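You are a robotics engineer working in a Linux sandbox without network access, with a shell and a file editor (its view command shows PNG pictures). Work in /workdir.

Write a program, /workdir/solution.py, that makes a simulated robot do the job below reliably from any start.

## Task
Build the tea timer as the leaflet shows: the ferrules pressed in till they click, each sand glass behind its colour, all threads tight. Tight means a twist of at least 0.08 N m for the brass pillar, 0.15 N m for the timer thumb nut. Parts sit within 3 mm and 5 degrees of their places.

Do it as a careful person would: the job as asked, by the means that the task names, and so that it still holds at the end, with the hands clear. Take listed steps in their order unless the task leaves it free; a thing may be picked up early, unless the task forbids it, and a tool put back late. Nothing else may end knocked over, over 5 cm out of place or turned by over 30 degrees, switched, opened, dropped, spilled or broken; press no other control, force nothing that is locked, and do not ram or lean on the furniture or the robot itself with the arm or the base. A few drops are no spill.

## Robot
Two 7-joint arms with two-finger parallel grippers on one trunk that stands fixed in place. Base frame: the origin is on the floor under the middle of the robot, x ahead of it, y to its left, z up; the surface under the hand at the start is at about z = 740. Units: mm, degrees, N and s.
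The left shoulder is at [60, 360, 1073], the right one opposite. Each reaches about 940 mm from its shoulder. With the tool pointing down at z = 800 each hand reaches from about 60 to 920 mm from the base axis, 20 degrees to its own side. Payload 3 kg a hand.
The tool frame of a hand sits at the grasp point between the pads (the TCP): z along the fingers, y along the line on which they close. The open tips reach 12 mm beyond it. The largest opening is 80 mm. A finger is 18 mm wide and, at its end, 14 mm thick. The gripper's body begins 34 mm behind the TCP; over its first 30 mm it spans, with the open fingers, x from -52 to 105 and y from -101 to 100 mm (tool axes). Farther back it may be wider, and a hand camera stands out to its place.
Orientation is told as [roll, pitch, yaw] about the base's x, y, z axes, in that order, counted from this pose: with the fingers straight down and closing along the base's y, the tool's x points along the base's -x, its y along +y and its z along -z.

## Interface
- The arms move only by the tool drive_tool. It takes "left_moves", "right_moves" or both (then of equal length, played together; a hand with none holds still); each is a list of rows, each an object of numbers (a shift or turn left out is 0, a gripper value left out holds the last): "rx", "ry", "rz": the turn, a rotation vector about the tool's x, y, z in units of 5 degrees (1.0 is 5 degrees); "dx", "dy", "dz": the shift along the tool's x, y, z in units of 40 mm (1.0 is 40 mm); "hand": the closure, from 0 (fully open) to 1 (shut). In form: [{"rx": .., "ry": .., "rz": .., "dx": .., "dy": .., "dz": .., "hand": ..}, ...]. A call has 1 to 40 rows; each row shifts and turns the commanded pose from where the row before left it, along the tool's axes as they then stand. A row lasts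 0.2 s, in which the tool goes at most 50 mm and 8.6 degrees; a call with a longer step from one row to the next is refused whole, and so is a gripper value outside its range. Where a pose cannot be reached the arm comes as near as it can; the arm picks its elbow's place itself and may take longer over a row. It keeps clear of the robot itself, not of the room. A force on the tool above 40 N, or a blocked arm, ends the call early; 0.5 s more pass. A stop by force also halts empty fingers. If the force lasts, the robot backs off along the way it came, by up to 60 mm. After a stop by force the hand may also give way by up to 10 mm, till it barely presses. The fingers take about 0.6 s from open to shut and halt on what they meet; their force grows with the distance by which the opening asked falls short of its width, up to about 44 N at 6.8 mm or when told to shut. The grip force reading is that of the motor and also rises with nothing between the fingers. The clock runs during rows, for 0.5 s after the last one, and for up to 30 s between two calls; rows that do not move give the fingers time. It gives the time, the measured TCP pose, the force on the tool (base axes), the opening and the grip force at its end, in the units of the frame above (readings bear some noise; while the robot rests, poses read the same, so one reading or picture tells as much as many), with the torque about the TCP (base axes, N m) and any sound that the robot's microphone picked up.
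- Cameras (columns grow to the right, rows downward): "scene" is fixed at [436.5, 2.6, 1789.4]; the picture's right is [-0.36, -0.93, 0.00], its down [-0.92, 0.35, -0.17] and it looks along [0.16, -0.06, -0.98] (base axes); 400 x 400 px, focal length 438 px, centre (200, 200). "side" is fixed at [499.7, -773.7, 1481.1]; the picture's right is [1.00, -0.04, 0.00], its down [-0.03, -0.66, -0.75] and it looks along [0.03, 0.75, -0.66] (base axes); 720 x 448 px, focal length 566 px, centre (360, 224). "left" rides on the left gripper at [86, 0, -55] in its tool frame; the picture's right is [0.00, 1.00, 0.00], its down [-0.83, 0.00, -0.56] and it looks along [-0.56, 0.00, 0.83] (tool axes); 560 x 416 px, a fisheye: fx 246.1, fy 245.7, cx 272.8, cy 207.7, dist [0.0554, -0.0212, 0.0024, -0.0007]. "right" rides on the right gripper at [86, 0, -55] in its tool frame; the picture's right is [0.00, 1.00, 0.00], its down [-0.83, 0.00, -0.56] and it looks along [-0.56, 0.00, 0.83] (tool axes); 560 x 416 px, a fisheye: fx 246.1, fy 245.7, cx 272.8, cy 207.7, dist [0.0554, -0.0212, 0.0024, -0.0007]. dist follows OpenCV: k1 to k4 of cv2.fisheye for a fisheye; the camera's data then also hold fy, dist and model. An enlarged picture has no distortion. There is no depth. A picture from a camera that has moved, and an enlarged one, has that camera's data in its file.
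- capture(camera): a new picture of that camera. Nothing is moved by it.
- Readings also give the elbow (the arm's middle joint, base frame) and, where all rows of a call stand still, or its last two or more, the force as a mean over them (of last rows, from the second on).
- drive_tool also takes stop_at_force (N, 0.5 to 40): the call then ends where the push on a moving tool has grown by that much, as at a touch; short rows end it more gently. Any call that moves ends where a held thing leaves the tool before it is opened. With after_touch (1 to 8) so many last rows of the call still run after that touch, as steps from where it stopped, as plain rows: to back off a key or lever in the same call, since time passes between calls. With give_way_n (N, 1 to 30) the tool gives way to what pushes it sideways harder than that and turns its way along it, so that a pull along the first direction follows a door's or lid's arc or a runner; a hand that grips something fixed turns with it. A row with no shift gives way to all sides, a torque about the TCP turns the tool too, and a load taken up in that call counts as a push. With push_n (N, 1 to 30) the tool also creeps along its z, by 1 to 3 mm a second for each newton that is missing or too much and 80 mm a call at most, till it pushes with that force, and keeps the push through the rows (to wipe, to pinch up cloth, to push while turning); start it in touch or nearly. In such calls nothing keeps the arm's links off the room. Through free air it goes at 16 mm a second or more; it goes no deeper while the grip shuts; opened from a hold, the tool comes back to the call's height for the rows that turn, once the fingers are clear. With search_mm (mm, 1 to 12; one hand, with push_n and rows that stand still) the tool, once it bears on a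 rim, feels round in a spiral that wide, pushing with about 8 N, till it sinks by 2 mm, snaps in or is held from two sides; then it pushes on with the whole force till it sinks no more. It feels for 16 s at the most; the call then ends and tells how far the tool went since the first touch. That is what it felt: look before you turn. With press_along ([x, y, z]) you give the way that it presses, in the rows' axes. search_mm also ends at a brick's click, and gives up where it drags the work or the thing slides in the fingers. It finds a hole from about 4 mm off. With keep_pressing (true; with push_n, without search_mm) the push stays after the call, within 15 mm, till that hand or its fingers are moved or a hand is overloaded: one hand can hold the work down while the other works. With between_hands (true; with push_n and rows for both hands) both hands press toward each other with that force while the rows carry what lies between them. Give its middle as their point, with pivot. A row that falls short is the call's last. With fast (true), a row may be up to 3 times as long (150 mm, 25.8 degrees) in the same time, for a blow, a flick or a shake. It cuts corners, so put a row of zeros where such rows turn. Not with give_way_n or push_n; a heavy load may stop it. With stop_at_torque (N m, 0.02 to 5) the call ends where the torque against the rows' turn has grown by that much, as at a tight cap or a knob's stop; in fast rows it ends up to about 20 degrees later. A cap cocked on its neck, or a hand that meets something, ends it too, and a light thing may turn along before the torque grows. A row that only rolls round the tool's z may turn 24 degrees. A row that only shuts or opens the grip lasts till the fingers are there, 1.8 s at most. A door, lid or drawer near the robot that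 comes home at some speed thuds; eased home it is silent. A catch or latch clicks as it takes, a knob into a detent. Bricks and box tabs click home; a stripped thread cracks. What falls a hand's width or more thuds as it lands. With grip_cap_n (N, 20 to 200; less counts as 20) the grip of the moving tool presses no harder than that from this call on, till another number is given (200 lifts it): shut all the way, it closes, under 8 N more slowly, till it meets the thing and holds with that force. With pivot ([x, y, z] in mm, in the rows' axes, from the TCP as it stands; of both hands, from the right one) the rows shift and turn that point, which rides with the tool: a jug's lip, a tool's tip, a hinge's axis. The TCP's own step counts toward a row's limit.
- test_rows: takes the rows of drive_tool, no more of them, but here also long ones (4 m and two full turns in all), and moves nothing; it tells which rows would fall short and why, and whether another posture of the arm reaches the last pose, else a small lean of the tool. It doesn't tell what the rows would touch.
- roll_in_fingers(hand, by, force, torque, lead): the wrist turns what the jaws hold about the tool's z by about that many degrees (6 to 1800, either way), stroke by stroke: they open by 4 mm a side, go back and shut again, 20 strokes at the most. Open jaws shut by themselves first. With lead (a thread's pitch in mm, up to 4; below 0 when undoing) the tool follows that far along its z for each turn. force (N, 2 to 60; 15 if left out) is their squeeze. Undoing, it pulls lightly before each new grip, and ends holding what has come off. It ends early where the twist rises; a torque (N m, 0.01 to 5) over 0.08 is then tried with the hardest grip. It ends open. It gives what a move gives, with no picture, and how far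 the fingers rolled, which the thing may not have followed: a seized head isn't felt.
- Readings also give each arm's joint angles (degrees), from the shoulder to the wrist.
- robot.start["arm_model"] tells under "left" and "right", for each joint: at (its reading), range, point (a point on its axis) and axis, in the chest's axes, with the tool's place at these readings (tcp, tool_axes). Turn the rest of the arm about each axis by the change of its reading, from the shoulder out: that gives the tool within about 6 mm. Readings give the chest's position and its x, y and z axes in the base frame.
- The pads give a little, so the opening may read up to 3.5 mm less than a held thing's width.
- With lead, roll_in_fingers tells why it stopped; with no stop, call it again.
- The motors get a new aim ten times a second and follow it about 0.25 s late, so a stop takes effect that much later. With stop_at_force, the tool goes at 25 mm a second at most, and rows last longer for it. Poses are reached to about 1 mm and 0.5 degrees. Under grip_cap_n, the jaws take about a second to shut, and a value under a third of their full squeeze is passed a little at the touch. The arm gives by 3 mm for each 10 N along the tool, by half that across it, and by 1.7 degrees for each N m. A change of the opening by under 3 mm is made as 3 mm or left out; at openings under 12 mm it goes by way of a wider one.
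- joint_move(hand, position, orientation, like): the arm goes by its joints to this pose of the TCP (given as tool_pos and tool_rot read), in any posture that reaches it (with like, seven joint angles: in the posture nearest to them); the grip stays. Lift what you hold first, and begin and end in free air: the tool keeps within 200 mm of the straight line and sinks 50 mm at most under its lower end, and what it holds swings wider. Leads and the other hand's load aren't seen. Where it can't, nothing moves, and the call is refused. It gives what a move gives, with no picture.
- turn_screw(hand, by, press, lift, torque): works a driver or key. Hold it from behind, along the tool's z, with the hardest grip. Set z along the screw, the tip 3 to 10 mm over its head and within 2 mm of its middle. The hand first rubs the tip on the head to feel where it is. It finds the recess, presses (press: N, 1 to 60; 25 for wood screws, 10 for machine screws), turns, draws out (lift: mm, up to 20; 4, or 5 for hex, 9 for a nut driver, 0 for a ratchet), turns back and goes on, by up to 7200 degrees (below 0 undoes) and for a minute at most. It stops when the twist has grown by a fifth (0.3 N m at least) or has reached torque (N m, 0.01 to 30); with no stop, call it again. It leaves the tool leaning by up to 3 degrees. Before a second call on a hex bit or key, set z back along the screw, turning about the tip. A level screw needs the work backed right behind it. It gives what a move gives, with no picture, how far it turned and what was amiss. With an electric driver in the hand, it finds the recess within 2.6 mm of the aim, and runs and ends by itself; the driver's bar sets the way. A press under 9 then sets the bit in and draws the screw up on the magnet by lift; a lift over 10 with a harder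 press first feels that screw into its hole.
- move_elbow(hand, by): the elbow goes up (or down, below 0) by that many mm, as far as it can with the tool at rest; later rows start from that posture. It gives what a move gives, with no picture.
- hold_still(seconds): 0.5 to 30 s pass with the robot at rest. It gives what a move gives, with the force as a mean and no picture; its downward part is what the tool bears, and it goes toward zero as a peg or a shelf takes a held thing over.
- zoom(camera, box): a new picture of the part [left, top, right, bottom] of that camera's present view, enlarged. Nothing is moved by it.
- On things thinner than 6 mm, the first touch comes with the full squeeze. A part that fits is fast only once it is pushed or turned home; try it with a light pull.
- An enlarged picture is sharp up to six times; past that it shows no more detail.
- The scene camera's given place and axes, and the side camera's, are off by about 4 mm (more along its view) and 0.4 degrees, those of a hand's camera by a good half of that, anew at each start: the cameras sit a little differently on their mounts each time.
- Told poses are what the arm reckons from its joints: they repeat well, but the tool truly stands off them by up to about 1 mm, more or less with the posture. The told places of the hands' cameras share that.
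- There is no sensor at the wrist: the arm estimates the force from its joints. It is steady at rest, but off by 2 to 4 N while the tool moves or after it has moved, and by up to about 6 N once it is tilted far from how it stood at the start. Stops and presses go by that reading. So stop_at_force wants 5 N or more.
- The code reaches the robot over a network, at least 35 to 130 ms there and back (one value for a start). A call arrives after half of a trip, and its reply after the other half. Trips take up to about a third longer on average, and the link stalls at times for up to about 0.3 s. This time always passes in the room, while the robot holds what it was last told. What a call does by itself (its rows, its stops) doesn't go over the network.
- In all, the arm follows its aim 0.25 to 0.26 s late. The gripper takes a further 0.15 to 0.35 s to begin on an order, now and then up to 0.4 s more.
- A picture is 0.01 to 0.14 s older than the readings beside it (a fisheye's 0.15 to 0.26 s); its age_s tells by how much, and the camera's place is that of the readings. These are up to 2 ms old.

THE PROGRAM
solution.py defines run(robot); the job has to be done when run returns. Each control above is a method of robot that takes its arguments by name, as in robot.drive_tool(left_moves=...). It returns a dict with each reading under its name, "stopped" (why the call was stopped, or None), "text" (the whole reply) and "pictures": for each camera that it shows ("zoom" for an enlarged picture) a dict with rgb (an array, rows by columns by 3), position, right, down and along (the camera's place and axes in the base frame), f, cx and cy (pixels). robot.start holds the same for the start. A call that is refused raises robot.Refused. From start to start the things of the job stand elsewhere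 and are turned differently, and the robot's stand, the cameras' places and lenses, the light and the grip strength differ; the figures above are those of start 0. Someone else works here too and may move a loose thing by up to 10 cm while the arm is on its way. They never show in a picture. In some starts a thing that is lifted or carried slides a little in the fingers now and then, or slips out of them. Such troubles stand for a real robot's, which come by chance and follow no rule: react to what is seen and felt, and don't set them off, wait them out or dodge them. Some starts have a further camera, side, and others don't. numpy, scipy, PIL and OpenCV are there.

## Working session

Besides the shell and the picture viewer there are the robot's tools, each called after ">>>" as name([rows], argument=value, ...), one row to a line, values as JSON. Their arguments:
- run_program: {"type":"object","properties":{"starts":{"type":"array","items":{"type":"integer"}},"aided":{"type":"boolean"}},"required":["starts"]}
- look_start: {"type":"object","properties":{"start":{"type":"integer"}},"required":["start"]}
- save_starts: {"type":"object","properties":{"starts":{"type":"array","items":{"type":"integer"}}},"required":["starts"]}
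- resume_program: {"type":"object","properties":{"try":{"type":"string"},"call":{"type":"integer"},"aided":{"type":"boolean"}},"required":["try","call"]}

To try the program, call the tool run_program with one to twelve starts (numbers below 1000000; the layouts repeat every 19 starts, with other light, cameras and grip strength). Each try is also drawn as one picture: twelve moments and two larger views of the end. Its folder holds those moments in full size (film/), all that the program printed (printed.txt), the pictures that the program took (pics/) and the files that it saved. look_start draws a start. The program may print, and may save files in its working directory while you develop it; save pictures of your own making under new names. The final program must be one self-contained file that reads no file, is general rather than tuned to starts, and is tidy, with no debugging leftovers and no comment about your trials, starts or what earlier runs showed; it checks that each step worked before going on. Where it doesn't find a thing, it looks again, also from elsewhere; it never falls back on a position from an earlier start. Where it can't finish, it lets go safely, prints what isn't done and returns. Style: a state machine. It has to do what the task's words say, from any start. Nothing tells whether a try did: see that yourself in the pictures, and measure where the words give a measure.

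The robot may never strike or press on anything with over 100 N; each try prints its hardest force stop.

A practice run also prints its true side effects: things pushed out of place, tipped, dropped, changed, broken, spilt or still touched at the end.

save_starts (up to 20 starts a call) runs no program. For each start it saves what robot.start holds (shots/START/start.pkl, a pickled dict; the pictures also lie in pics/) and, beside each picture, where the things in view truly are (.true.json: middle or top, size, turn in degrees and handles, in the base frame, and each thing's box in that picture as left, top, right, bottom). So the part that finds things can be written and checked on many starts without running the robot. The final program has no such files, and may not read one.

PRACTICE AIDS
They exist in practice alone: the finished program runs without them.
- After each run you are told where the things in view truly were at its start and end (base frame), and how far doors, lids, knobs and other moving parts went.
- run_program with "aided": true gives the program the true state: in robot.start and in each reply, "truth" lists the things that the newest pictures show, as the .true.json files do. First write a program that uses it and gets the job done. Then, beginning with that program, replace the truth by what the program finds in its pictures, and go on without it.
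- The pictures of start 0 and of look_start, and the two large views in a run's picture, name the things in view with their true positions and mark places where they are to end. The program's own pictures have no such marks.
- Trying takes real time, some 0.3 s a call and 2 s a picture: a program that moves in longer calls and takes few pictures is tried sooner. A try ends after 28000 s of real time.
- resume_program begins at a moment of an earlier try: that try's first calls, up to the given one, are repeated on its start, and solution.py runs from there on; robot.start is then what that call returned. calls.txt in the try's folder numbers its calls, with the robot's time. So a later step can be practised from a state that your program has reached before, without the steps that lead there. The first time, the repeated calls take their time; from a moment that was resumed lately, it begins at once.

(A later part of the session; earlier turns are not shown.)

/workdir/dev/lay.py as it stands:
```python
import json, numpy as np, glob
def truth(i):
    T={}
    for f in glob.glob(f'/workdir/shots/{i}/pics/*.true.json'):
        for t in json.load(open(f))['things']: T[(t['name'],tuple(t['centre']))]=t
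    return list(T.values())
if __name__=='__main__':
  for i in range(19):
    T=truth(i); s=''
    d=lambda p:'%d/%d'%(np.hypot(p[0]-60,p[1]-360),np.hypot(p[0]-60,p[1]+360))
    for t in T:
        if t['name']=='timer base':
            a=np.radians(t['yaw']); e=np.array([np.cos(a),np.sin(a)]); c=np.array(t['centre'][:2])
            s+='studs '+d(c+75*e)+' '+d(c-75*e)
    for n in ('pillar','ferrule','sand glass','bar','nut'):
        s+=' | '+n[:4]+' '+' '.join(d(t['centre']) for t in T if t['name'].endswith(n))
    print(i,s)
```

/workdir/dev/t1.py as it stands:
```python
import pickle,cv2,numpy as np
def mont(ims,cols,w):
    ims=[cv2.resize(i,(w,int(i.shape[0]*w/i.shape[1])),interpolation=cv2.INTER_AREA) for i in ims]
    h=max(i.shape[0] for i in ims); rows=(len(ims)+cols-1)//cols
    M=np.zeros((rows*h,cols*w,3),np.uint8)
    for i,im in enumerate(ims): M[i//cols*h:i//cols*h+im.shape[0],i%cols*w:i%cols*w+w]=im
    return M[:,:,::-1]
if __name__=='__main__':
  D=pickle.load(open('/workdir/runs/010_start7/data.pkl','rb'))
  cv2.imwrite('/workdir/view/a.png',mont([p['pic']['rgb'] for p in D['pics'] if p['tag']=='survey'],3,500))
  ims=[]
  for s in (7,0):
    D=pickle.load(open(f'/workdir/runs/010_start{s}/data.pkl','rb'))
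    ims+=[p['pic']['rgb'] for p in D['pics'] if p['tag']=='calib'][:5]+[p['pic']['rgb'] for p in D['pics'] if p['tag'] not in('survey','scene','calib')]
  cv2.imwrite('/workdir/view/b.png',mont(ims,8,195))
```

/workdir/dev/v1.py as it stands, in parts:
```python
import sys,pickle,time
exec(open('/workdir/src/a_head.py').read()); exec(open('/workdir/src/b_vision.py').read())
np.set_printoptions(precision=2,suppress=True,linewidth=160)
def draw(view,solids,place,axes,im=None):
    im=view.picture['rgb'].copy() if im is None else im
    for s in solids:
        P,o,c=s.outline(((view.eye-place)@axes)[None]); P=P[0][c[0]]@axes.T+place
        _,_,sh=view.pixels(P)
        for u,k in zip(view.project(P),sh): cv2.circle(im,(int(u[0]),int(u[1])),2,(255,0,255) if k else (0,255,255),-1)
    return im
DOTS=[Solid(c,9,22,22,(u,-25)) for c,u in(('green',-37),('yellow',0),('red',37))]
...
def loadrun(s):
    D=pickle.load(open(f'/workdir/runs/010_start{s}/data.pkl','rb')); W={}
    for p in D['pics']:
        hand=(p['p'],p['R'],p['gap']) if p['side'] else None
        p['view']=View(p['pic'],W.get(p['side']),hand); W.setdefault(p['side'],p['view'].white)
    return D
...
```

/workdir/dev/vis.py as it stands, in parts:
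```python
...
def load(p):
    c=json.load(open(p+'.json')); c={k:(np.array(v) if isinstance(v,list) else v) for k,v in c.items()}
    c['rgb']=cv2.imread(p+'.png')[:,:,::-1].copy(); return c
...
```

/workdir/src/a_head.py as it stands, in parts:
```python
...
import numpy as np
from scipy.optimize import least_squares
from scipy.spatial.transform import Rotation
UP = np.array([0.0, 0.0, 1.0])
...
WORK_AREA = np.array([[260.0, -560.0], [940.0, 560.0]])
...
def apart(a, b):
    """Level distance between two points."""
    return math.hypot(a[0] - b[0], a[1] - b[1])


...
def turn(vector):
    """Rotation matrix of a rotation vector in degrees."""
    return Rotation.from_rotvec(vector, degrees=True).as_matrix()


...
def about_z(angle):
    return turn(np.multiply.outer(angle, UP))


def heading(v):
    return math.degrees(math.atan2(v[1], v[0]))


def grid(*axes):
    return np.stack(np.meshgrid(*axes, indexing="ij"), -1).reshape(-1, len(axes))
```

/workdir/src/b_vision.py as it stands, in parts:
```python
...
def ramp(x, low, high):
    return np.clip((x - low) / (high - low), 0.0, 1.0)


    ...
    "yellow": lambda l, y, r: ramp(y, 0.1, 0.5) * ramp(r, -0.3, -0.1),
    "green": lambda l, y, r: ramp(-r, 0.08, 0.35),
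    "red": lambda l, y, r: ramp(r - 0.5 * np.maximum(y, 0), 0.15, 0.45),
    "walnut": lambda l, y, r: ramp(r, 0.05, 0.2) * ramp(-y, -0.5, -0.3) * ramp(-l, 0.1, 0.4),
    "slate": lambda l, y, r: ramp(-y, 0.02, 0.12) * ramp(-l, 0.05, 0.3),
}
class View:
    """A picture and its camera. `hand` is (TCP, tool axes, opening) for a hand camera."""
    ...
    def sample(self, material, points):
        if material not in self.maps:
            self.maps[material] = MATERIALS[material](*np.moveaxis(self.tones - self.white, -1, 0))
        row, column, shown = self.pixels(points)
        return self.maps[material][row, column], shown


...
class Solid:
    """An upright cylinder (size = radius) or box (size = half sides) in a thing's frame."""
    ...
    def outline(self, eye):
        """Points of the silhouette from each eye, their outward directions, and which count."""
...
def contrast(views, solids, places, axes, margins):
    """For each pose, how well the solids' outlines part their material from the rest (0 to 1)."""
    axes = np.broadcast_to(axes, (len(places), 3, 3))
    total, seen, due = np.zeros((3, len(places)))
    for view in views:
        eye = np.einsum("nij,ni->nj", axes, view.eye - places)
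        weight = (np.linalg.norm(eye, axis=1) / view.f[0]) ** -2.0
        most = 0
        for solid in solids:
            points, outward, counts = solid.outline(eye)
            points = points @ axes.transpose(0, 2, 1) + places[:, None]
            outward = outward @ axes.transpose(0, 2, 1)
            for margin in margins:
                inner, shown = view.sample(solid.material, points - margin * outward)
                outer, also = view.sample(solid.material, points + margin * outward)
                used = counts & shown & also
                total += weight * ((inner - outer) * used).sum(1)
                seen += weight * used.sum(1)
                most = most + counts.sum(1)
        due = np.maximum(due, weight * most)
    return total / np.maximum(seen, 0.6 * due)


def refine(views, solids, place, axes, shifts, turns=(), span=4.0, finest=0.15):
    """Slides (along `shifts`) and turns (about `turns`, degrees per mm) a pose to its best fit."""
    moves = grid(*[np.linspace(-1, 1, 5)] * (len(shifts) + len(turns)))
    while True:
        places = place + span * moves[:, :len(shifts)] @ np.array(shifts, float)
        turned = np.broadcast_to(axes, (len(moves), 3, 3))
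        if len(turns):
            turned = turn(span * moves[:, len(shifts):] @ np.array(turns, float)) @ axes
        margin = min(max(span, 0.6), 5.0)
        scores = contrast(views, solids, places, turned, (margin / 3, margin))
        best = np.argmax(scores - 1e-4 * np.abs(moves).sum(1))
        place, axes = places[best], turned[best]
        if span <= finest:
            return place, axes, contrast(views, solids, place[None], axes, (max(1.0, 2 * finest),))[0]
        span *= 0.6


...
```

View /workdir/view/a.png

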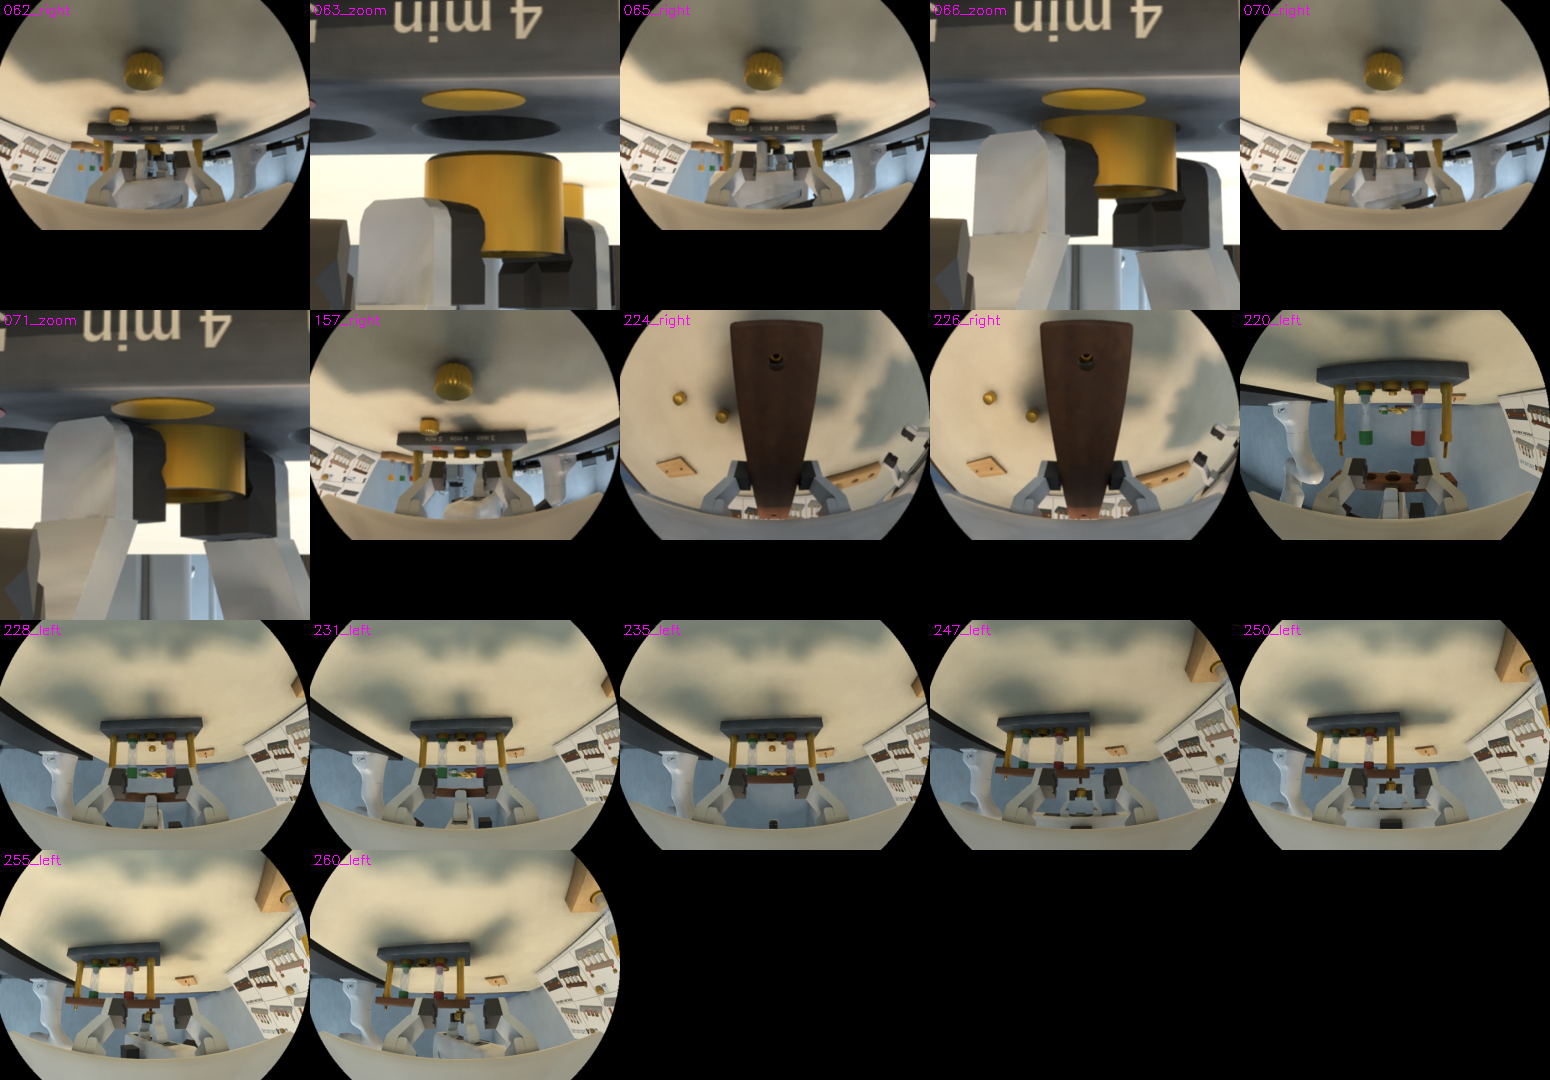

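```bash
cd /workdir/src; python - <<'E'
s=open('b_vision.py').read()
i=s.index('def refine(')
s=s[:i]+'''def edge_offsets(view, solid, place, axes, reach):
    """Outline points of a posed solid, their outward directions, how far out the
    picture's edge lies within `reach`, and how clear that edge is."""
    points, outward, counts = solid.outline(((view.eye - place) @ axes)[None])
    points, outward = points[counts] @ axes.T + place, outward[counts] @ axes.T
    pixel = np.linalg.norm(place + axes[:, 2] * solid.high - view.eye) / view.f[0]
    steps = np.linspace(-1, 1, 41) * max(reach, 3 * pixel)
    values, shown = view.sample(solid.material, points[:, None] + steps[:, None] * outward[:, None])
    drop = -np.gradient(gaussian_filter1d(values, 2.0, axis=1), axis=1)
    peak = np.argmax(drop * (1 - 0.3 * np.linspace(-1, 1, 41) ** 2), axis=1)
    near = np.maximum(drop, 0) * (np.abs(np.arange(41) - peak[:, None]) <= 6)
    clear = near.sum(1) * shown.all(1) * (np.abs(peak - 20) < 18)
    return points, outward, near @ steps / (near.sum(1) + 1e-9), clear / max(0.3, pixel)


def fit(views, solids, place, axes, doubt, reach=4.0, frame=np.eye(3), about=0.0):
    """Fits a pose to the edges in the views; returns place, axes and contrast.

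    `doubt` holds the likely errors of the given pose, along and about the axes of
    `frame`; turns are about the point of its axis at height `about`.
    """
    scale = np.kron(np.eye(2), frame) * np.r_[doubt[:3], np.radians(doubt[3:])]
    state = np.zeros(6)
    for reach in np.geomspace(reach, 0.8, 6):
        middle = place + about * axes[:, 2]
        found = [edge_offsets(v, s, place, axes, reach) for v in views for s in solids]
        points, outward, offset, clear = (np.concatenate(part) for part in zip(*found))
        slope = np.c_[outward, np.cross(points - middle, outward)] @ scale
        step = np.zeros(6)
        for _ in range(4):
            weight = clear ** 2 / (1 + ((offset - slope @ step) / (0.35 * reach)) ** 2) ** 2
            step = np.linalg.solve((slope.T * weight) @ slope + np.eye(6),
                                   (slope.T * weight) @ offset - state)
        state += step
        move = scale @ step
        axes = turn(np.degrees(move[3:])) @ axes
        place = middle + move[:3] - about * axes[:, 2]
    margin = max(0.8, 1.5 * min(np.linalg.norm(place - v.eye) / v.f[0] for v in views))
    return place, axes, contrast(views, solids, place[None], axes, (margin,))[0]


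def search(views, solids, spots, poses, most, spacing):
    """The best places among `spots`, each tried in all of `poses`; best first."""
    key = solids[0]
    inside = poses @ [*key.at, (key.low + key.high) / 2]
    places = (spots[:, None] - inside * [1, 1, 0]).reshape(-1, 3)
    axes = np.tile(poses, (len(spots), 1, 1))
    values, shown = zip(*(v.sample(key.material, spots + inside[0] * UP) for v in views))
    likely = (np.array(values) * shown).sum(0) > 0.4 * np.maximum(np.sum(shown, 0), 1)
    places, axes = places[np.repeat(likely, len(poses))], axes[np.repeat(likely, len(poses))]
    scores = np.concatenate([[]] + [contrast(views, solids, places[i:i + 2000], axes[i:i + 2000], (3.5,))
                                    for i in range(0, len(places), 2000)])
    found = []
    while len(found) < most and len(scores) and scores.max() > 0.1:
        best = np.argmax(scores)
        found.append((places[best], axes[best], scores[best]))
        scores = scores * (np.linalg.norm(places - places[best], axis=1) > spacing)
    return found
'''
open('b_vision.py','w').write(s)
s=open('a_head.py').read()
s=s.replace("from scipy.optimize","from scipy.ndimage import gaussian_filter1d\nfrom scipy.optimize")
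open('a_head.py','w').write(s)
E
cat > ../dev/v3.py <<'E'
from v1 import *
from lay import truth
M={'ferrule':[Solid('brass',13,0,18,edges='low high'),Solid('brass',12.6,1,17,edges='sides')],'nut':[Solid('brass',10.6,5,16.5)],
 'pillar':[Solid('brass',6.55,20,60,edges='sides'),Solid('brass',9,0.5,12,edges='low'),Solid('brass',9,76,82,edges='high'),Solid('brass',8.5,75,81,edges='sides'),Solid('brass',2.85,92,107,edges='high sides')],
 'bar':[Solid('walnut',(94.6,18),1,14)],'base':DOTS+[Solid('slate',(98,40),1,22)]}
for c in('red','green','yellow'): M[c]=[Solid(c,9.8,69.8,88.7)]
H={'pillar':750,'red':746,'green':746,'yellow':746}
def kind(t):
    n=t['name'].split(); return n[0] if n[-1]=='glass' else n[-1]
def evaluate(views,T,tag):
    print(tag)
    for k,m in M.items():
        t0=time.time()
        st={'bar':6,'base':4}.get(k,3.)
        spots=grid(*[np.arange(a,b,st) for a,b in WORK_AREA.T],[H.get(k,740)])
        poses=about_z({'bar':np.arange(0,180,5.),'base':np.arange(0,360,4.)}.get(k,np.zeros(1)))
        F=search(views,m,spots,poses,{'bar':2,'base':2,'pillar':4,'nut':7,'ferrule':7}.get(k,2),{'bar':60,'base':60}.get(k,18))
        t1=time.time(); s=''
        for p,a,sc in F:
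            p,a,s2=fit(views,m,p,a,[5,5,0,0,0,4 if k in('bar','base') else 0],5)
            t=min(T,key=lambda t:apart(t['centre'],p)+(kind(t)!=k)*.1); d=apart(t['centre'],p)
            s+=' | %s %.0fmm %.2f %.2f'%('OK' if kind(t)==k and d<12 else kind(t),d,sc,s2)
        print('  %-8s %.1fs %.1fs'%(k,t1-t0,time.time()-t1),s)
if __name__=='__main__':
  for s in(0,3,7,9):
    D=loadrun(s)
    evaluate([p['view'] for p in D['pics'] if p['tag'] in('survey',)],D['truth'],s)
E
cd ../dev; time python v3.py
```

```text
0
  ferrule  0.4s 0.4s  | OK 3mm 0.88 0.68 | OK 2mm 0.82 0.55 | OK 3mm 0.82 0.63 | nut 4mm 0.49 0.28 | nut 4mm 0.41 0.25 | pillar 15mm 0.30 0.23 | pillar 73mm 0.25 0.16
  nut      0.3s 0.3s  | OK 1mm 0.89 0.63 | OK 1mm 0.88 0.70 | ferrule 3mm 0.78 0.51 | ferrule 3mm 0.78 0.55 | ferrule 3mm 0.78 0.57 | pillar 8mm 0.45 0.35 | pillar 7mm 0.40 0.28
  pillar   0.3s 0.4s  | OK 1mm 0.71 0.56 | OK 1mm 0.68 0.59 | pillar 27mm 0.30 0.20 | ferrule 16mm 0.28 0.19
  bar      3.2s 0.1s  | OK 4mm 0.73 0.62 | bar 65mm 0.31 0.23
  base     11.0s 0.2s  | OK 1mm 0.84 0.73 | base 61mm 0.29 0.23
  red      0.1s 0.0s  | OK 4mm 0.79 0.67
  green    0.2s 0.1s  | OK 4mm 0.77 0.61 | ferrule 319mm 0.18 0.15
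  yellow   0.2s 0.1s  | OK 4mm 0.84 0.62 | pillar 2mm 0.51 0.34
3
  ferrule  0.2s 0.3s  | OK 1mm 0.85 0.69 | OK 3mm 0.80 0.60 | OK 1mm 0.74 0.52 | nut 8mm 0.43 0.25 | nut 5mm 0.36 0.25 | pillar 5mm 0.29 0.20 | pillar 33mm 0.27 0.17
  nut      0.2s 0.2s  | ferrule 1mm 0.79 0.49 | OK 4mm 0.78 0.58 | ferrule 1mm 0.74 0.50 | ferrule 1mm 0.74 0.51 | OK 0mm 0.69 0.51 | pillar 5mm 0.50 0.30 | pillar 3mm 0.48 0.29
  pillar   0.2s 0.4s  | OK 1mm 0.64 0.48 | OK 2mm 0.63 0.53 | pillar 23mm 0.26 0.18 | board 21mm 0.26 0.17
  bar      2.4s 0.0s  | OK 4mm 0.73 0.81 | bar 68mm 0.48 0.34
  base     1.7s 0.2s  | OK 3mm 0.74 0.49 | base 59mm 0.24 0.17
  red      0.1s 0.0s  | OK 2mm 0.91 0.77
  green    0.3s 0.1s  | OK 3mm 0.88 0.74 | nut 343mm 0.18 0.16
  yellow   0.2s 0.1s  | OK 3mm 0.91 0.66 | pillar 1mm 0.50 0.29
7
  ferrule  0.2s 0.3s  | OK 2mm 0.87 0.63 | OK 2mm 0.75 0.52 | OK 4mm 0.71 0.45 | nut 6mm 0.36 0.23 | nut 5mm 0.33 0.23 | pillar 9mm 0.33 0.26 | pillar 10mm 0.30 0.24
  nut      0.2s 0.2s  | ferrule 1mm 0.89 0.61 | ferrule 3mm 0.72 0.52 | OK 3mm 0.70 0.54 | ferrule 3mm 0.70 0.52 | pillar 6mm 0.60 0.44 | OK 4mm 0.55 0.45 | pillar 5mm 0.54 0.40
  pillar   0.2s 0.3s  | OK 3mm 0.66 0.62 | OK 3mm 0.65 0.57 | ferrule 35mm 0.28 0.31 | ferrule 7mm 0.25 0.16
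  bar      2.5s 0.0s  | OK 1mm 0.63 0.56 | bar 68mm 0.25 0.17
  base     1.6s 0.2s  | OK 2mm 0.61 0.52 | base 62mm 0.20 0.16
  red      0.1s 0.0s  | OK 3mm 0.69 0.44
  green    0.7s 0.1s  | OK 2mm 0.81 0.54 | caddy 270mm 0.40 0.37
  yellow   0.2s 0.1s  | ferrule 33mm 0.99 0.68 | OK 3mm 0.78 0.56
9
  ferrule  0.3s 0.5s  | OK 2mm 0.91 0.69 | OK 2mm 0.85 0.57 | OK 2mm 0.74 0.53 | nut 5mm 0.39 0.28 | nut 5mm 0.37 0.27 | pillar 7mm 0.26 0.19 | base 28mm 0.25 0.19
  nut      0.3s 0.4s  | ferrule 1mm 0.94 0.65 | ferrule 2mm 0.90 0.63 | OK 2mm 0.85 0.65 | OK 1mm 0.84 0.66 | ferrule 2mm 0.58 0.40 | pillar 1mm 0.46 0.32 | pillar 1mm 0.40 0.32
  pillar   0.2s 0.7s  | OK 3mm 0.75 0.58 | OK 2mm 0.70 0.59 | board 27mm 0.16 0.12 | pillar 38mm 0.13 0.10
  bar      2.3s 0.0s  | OK 1mm 0.77 0.63 | bar 73mm 0.25 0.23
  base     6.3s 0.2s  | OK 3mm 0.89 0.77 | base 62mm 0.33 0.25
  red      0.1s 0.1s  | OK 2mm 0.92 0.81 | base 65mm 0.17 0.13
  green    0.5s 0.1s  | OK 1mm 0.89 0.73 | ferrule 88mm 0.22 0.11
  yellow   0.1s 0.1s  | OK 2mm 0.87 0.76 | pillar 4mm 0.52 0.37
real	0m43.935s
user	0m45.882s
sys	0m2.027s
```

```bash
cd /workdir/src; python - <<'E'
s=open('b_vision.py').read()
s=s.replace("weight = (np.linalg.norm(eye, axis=1) / view.f[0]) ** -2.0","weight = view.f[0] / np.linalg.norm(eye, axis=1)")
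s=s.replace("np.maximum(seen, 0.6 * due)","np.maximum(seen, 0.6 * min(len(views), 2.2) * due)")
s=s.replace('ramp(-r, 0.08, 0.35)','ramp(-r, 0.12, 0.35)')
s=s.replace('''    "slate":''','''    "paper": lambda l, y, r: ramp(-y, 0.0, 0.1),
    "slate":''')
s=s.replace("def search(views, solids, spots, poses, most, spacing):","def search(views, solids, spots, poses, most, spacing, margin=3.5):").replace("(3.5,))","(margin,))")
open('b_vision.py','w').write(s)
E
cd ../dev; cat > v4.py <<'E'
from v3 import *
from t1 import mont
L=[Solid('paper',(164,210),0,0.5)]
ims=[]
def go(views,T,s):
    t0=time.time()
    spots=grid(np.arange(800,1100,10.),np.arange(-320,320,20.),[873.])
    poses=about_z(np.arange(-24,25,4.))@turn([0,-54,0])
    F=search(views,L,spots,poses,2,60,margin=10)
    t=[t for t in T if t['name']=='leaflet']
    print(s,[(p[:2],round(heading(a[:,1])-90),round(sc,2)) for p,a,sc in F[:1]],[(t['centre'],t['yaw']+90,t['size']) for t in t],'%.1f'%(time.time()-t0))
    return F[0]
for s in(0,3,7,9):
    D=loadrun(s); vs=[p['view'] for p in D['pics'] if p['tag'] in('survey','scene')]
    p,a,_=go(vs,D['truth'],s)
    ims+=[draw(v,L,p,a) for v in (vs[0],vs[2],vs[6])]
cv2.imwrite('/workdir/view/a.png',mont(ims,6,260))
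for s in range(0,19):
    st=pickle.load(open(f'/workdir/shots/{s}/start.pkl','rb'))
    go([View(st['pictures']['scene'])],truth(s)+truth(s+19),s)
E
python v4.py
```

```text
0 [(array([960.2 ,  60.03]), 8, np.float64(0.51))] [([960.0, 50.0, 873.0], 6.0, [420.0, 193.0, 265.0])] 1.9
3 [(array([910.2,  80. ]), 0, np.float64(0.63))] [([905.0, 84.0, 873.0], 2.0, [420.0, 193.0, 265.0])] 1.6
7 [(array([920.2,  60. ]), 0, np.float64(0.33))] [([919.0, 50.0, 873.0], -1.0, [420.0, 193.0, 265.0])] 1.3
9 [(array([960.2 , -99.97]), 8, np.float64(0.58))] [([960.0, -105.0, 873.0], 8.0, [420.0, 193.0, 265.0])] 1.6
0 [(array([950.2 ,  60.03]), 8, np.float64(0.63))] [] 0.1
1 [(array([970.2, -80. ]), 0, np.float64(0.53))] [] 0.1
2 [(array([990.2 , -59.99]), 4, np.float64(0.45))] [] 0.1
3 [(array([910.2,  80. ]), 0, np.float64(0.61))] [([905.0, 84.0, 873.0], 2.0, [420.0, 193.0, 265.0])] 0.1
4 [(array([ 900.2, -100. ]), 0, np.float64(0.5))] [([896.0, -93.0, 873.0], 2.0, [420.0, 193.0, 265.0])] 0.2
5 [(array([ 950.2 , -179.99]), 4, np.float64(0.61))] [([955.0, -191.0, 873.0], 2.0, [420.0, 193.0, 265.0])] 0.1
6 [(array([1000.2,  -80. ]), 0, np.float64(0.73))] [] 0.1
7 [(array([920.2 ,  79.99]), -4, np.float64(0.55))] [([919.0, 50.0, 873.0], -1.0, [420.0, 193.0, 265.0])] 0.1
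8 [(array([990.2 , 120.01]), 4, np.float64(0.64))] [] 0.1
9 [(array([960.2 , -99.97]), 8, np.float64(0.58))] [] 0.0
10 [(array([990.2 , -80.01]), -4, np.float64(0.5))] [([991.0, -93.0, 873.0], -6.0, [420.0, 193.0, 265.0])] 0.1
11 [(array([890.2 , -59.97]), 8, np.float64(0.67))] [([898.0, -60.0, 873.0], 7.0, [420.0, 193.0, 265.0]), ([898.0, -60.0, 873.0], 7.0, [420.0, 193.0, 265.0])] 0.1
12 [(array([1030.2 ,   40.01]), 4, np.float64(0.45))] [] 0.1
13 [(array([940.2,  60. ]), 0, np.float64(0.74))] [([934.0, 51.0, 873.0], 2.0, [420.0, 193.0, 265.0])] 0.0
14 [(array([950.2 ,   0.03]), 8, np.float64(0.47))] [] 0.1
15 [(array([920.2 ,  40.01]), 4, np.float64(0.64))] [([926.0, 37.0, 873.0], 6.0, [420.0, 193.0, 265.0])] 0.1
16 [(array([920.2 ,  80.04]), 12, np.float64(0.75))] [([916.0, 69.0, 873.0], 12.0, [420.0, 193.0, 265.0])] 0.1
17 [(array([1050.2,   20. ]), 0, np.float64(0.58))] [] 0.1
18 [(array([ 980.2, -120. ]), 0, np.float64(0.56))] [([978.0, -115.0, 873.0], -1.0, [420.0, 193.0, 265.0])] 0.1
```

View /workdir/view/a.png

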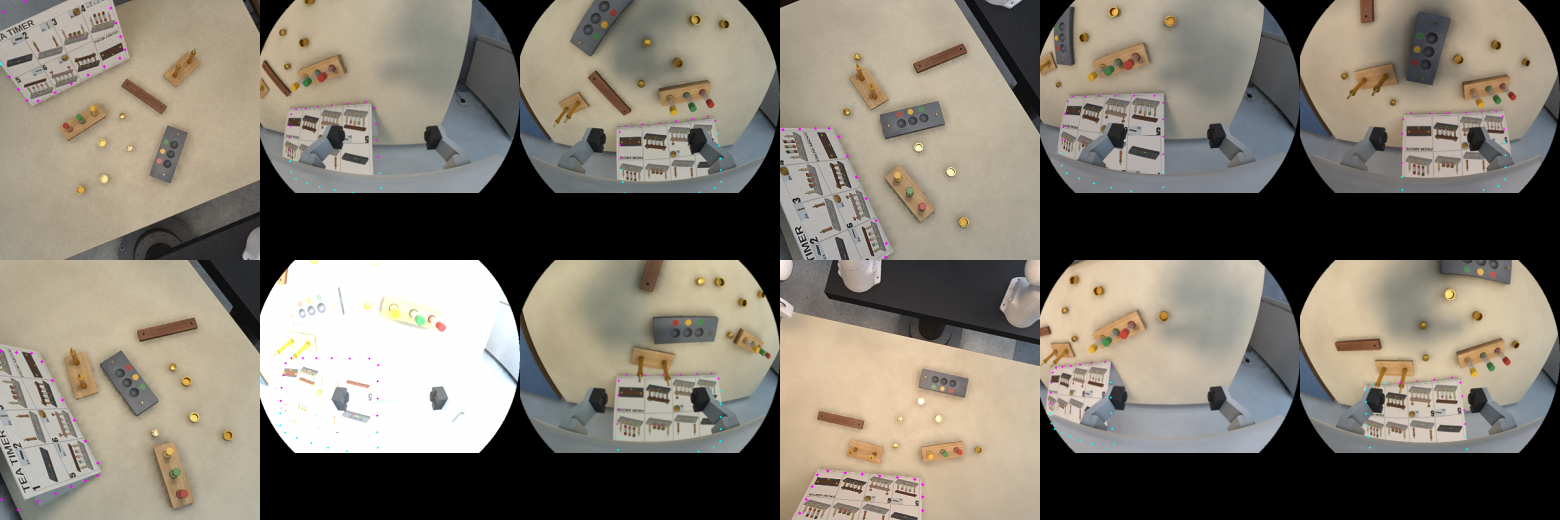

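```bash
cd /workdir; grep -h "roll" runs/00[5-9]*/printed.txt | cut -c1-520 | head -8; grep -h -i "snap" runs/00*/printed.txt | cut -c1-300 | head -4; tail -30 runs/009_start15/printed.txt | cut -c1-220; python - <<'E'
import pickle,numpy as np
for i in (0,5,11,30):
    st=pickle.load(open(f'/workdir/shots/{i}/start.pkl','rb'))
    print(st['chest position'],np.round(st['arm_model']['left']['point'][:2]),st['pictures']['left']['position'],st['pictures']['left']['right'],st['left_tool_pos'],st['left_tool_rot'],list(st['pictures']))
print(st.keys(), {k:v for k,v in st['pictures']['left'].items() if k!='rgb'})
E
```

```text
97.4 r roll: p[582.2  -5.  846.5] o[  0.    0.  -99.7] F[-0.2  0.3 -0.9] T[ 0.15 -0.05 -0.24] gap 28.5 gf 0.0 q7 118.7 stop=None ['fingers rolled: 1000.0', 'strokes: 7']
142.1 r roll: p[582.1  -4.7 845.8] o[-0.4  0.1 62.8] F[-0.8  0.2  0.4] T[ 0.16 -0.31 -0.01] gap 28.5 gf 0.0 q7 -24.4 stop=the twist at the wrist rose to the torque asked for ['fingers rolled: 415.0', 'strokes: 5', 'stopped: the twist at the wrist rose to the torque asked for']
154.0 r roll: p[582.1  -4.9 845.8] o[-0.3  0.1 60.3] F[-2.1 -0.6  0.4] T[ 0.26 -0.12 -0.18] gap 28.5 gf 0.0 q7 -22.2 stop=the twist at the wrist rose to the torque asked for ['fingers rolled: 2.0', 'strokes: 2', 'stopped: the twist at the wrist rose to the torque asked for']
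85.2 r roll: p[580.3   4.3 843.5] o[ -0.9   0.  -91.4] F[-2.4 -0.5  0.2] Tz -0.12 gap 28.6 gf 0.1  ['fingers rolled: 990.0', 'strokes: 7']
129.9 r roll: p[580.    4.1 842.4] o[ 0.6  0.2 56.9] F[-1.1 -0.2  1.8] Tz -0.14 gap 28.6 gf 0.0 the twist at the wrist rose to the torque asked for ['fingers rolled: 440.0', 'strokes: 5']
217.9 r roll: p[423.3  -6.3 843.5] o[ -0.8  -0.2 -90.9] F[-1.2 -1.1  0. ] Tz 0.02 gap 28.6 gf 0.0  ['fingers rolled: 990.0', 'strokes: 7']
263.0 r roll: p[423.8  -6.3 842.1] o[ 0.5  1.  58.3] F[-0.6 -2.1  0.3] Tz -0.06 gap 28.6 gf 0.1 the twist at the wrist rose to the torque asked for ['fingers rolled: 441.0', 'strokes: 5']
537.5 r roll: p[579.3   4.5 879.9] o[ -0.    0.4 -28.6] F[-1.1 -1.  -1.4] Tz 0.07 gap 33.0 gf 0.1  ['fingers rolled: 360.0', 'strokes: 3']
309.5 l press: p[501.9  -1.  785.1] o[-0.1  0.  38.8] F[ 2.6 -0.5  2.8] Tz 0.13 gap 0.0 gf 0.0 stopped in row 15 (left hand): the force on the tool passed its limit at 42 N (the re ['heard: snap', 'stops so far: 3, the hardest at 42 N']
345.2 l push30: p[538.9   1.  774.3] o[   0.1    0.  -156.3] F[-3.6  2.8  3.3] Tz 0.14 gap 26.0 gf 34.1 stopped in row 4 (left hand): the force on the tool passed its limit at 40 N (the rea ['heard: snap', 'stops so far: 4, the hardest at 42 N']
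445.1 l open: p[465.3  -4.3 845.9] o[0.  0.  4.1] F[1.6 0.5 2.1] Tz 0.04 gap 36.1 gf 0.0  
451.9 l grip: p[699.4 300.2 827.4] o[0.  0.  4.1] F[ 1.7  1.4 -0.1] Tz 0.33 gap 19.8 gf 20.4  
463.4 l touch: p[539.4   0.9 840.4] o[-0.   0.5  3.7] F[1.4 0.1 1. ] Tz 0.25 gap 19.8 gf 20.7 row's line, as far along as the tool got 
464.6 l open: p[539.4   0.9 840.4] o[-0.   0.5  3.7] F[1.5 0.1 0.7] Tz 0.23 gap 35.8 gf 0.1  
477.7 r grip: p[ 618.8 -300.5  753.5] o[ 0.   0.1 87.9] F[-2.  -0.3 -0.2] Tz 0.13 gap 35.8 gf 33.9  
   T walnut bar [504.0, -2.0, 884.0] -176.0 0 [877.0, 892.0] {}
489.5 r touch: p[501.7  -1.3 881.5] o[-0.1  0.1  4.1] F[-2.9 -0.7  0.1] Tz 0.12 gap 35.8 gf 33.9 row's line, as far along as the tool got 
   T walnut bar [503.0, -1.0, 876.0] -176.0 0 [868.0, 883.0] {}
   T walnut bar [502.0, -1.0, 852.0] -176.0 0 [844.0, 859.0] {}
   T green sand glass [465.0, -4.0, 804.0] -73.0 0 [759.0, 849.0] {}
   T yellow sand glass [737.0, 198.0, 791.0] -77.0 0 [746.0, 836.0] {}
   T red sand glass [539.0, 1.0, 804.0] -71.0 0 [759.0, 849.0] {}
498.0 r grip: p[ 505.4 -168.4  756.1] o[ 0.1  0.1 -0. ] F[-0.1 -0.1  0.1] Tz 0.13 gap 21.2 gf 34.2  
   T timer thumb nut [581.0, 4.0, 886.0] 176.0 0 [877.0, 894.0] {}
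   T timer thumb nut [539.0, -87.0, 748.0] 37.0 0 [740.0, 757.0] {}
507.2 r touch: p[579.4   4.3 881.3] o[-0.   0.1 89.8] F[-2.4 -2.2  0.7] Tz -0.06 gap 21.2 gf 34.5 row's line, as far along as the tool got 
   T timer thumb nut [580.0, 4.0, 873.0] 176.0 0 [865.0, 882.0] {}
   T timer thumb nut [539.0, -87.0, 748.0] 37.0 0 [740.0, 757.0] {}
510.7 r unwind: p[579.9   4.1 880.8] o[   0.3   -0.1 -159.5] F[-1.6 -0.3  0.7] Tz -0.08 gap 32.2 gf 0.0  
511.9 r grip: p[579.8   4.4 881.1] o[   0.3   -0.1 -160.1] F[-1.5 -0.6 -0.9] Tz -0.08 gap 21.1 gf 34.1  
513.1 r turn: p[579.8   4.  880.9] o[  0.2  -0.1 151.4] F[ 0.8 -2.6  1.1] Tz -0.05 gap 21.1 gf 33.9 e commanded pose is now the measured one 
   T timer thumb nut [580.0, 4.0, 873.0] 134.0 0 [865.0, 882.0] {}
   T timer thumb nut [539.0, -87.0, 748.0] 37.0 0 [740.0, 757.0] {}
514.2 r open: p[579.8   4.  880.9] o[  0.2  -0.1 151.4] F[ 0.5 -2.   0.7] Tz -0.08 gap 32.0 gf 0.0  
537.5 r roll: p[579.3   4.5 879.9] o[ -0.    0.4 -28.6] F[-1.1 -1.  -1.4] Tz 0.07 gap 33.0 gf 0.1  ['fingers rolled: 360.0', 'strokes: 3']
   T timer thumb nut [580.0, 4.0, 872.0] 135.0 0 [864.0, 881.0] {}
   T timer thumb nut [539.0, -87.0, 748.0] 37.0 0 [740.0, 757.0] {}
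   T brass pillar [580.0, 4.0, 816.0] -56.0 0 [762.0, 870.0] {}
   T brass pillar [425.0, -7.0, 816.0] -59.0 0 [762.0, 870.0] {}
   T timer base [503.0, -7.0, 756.0] 4.0 0 [740.0, 772.0] {}
[0.0, -0.1, 1072.9] [[ 60. 360.   0.]
 [ 60. 360.   0.]] [ 476.9  184.3 1131.6] [ 0.0011  1.     -0.0026] [562.0, 184.8, 1076.3] [0.0, -0.1, 0.0] ['scene', 'right', 'left', 'side']
[0.1, 0.1, 1073.2] [[ 60. 360.   0.]
 [ 60. 360.   0.]] [ 570.5  228.5 1123.1] [ 1.5e-03  1.0e+00 -8.0e-04] [655.1, 228.2, 1067.8] [0.0, 0.0, 0.0] ['scene', 'right', 'left', 'side']
[-0.1, 0.0, 1073.0] [[ 60. 360.   0.]
 [ 60. 360.   0.]] [ 518.   276.6 1075.4] [-0.002   1.      0.0012] [603.2, 277.5, 1020.2] [0.0, 0.0, 0.0] ['scene', 'right', 'left', 'side']
[-0.0, -0.1, 1073.0] [[ 60. 360.   0.]
 [ 60. 360.   0.]] [ 483.   249.6 1045.4] [-2.e-04  1.e+00 -1.e-04] [569.6, 250.0, 990.3] [0.0, 0.0, 0.0] ['scene', 'right', 'left', 'side']
dict_keys(['stopped', 'text', 'time', 'left_tool_pos', 'left_tool_rot', 'left_ft_force', 'left_ft_torque', 'left_finger_gap', 'left_gripper_force', 'left_joint angles', 'left_elbow', 'right_tool_pos', 'right_tool_rot', 'right_ft_force', 'right_ft_torque', 'right_finger_gap', 'right_gripper_force', 'right_joint angles', 'right_elbow', 'chest position', 'chest axes', 'pictures', 'arm_model']) {'position': array([ 483. ,  249.6, 1045.4]), 'right': array([-2.e-04,  1.e+00, -1.e-04]), 'down': array([8.274e-01, 3.000e-04, 5.616e-01]), 'along': array([ 5.616e-01,  1.000e-04, -8.274e-01]), 'f': 246.1, 'cx': 272.8, 'cy': 207.7, 'fy': 245.7, 'dist': array([ 0.0554, -0.0212,  0.0024, -0.0007]), 'model': 'fisheye', 'age_s': 0.218}
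```

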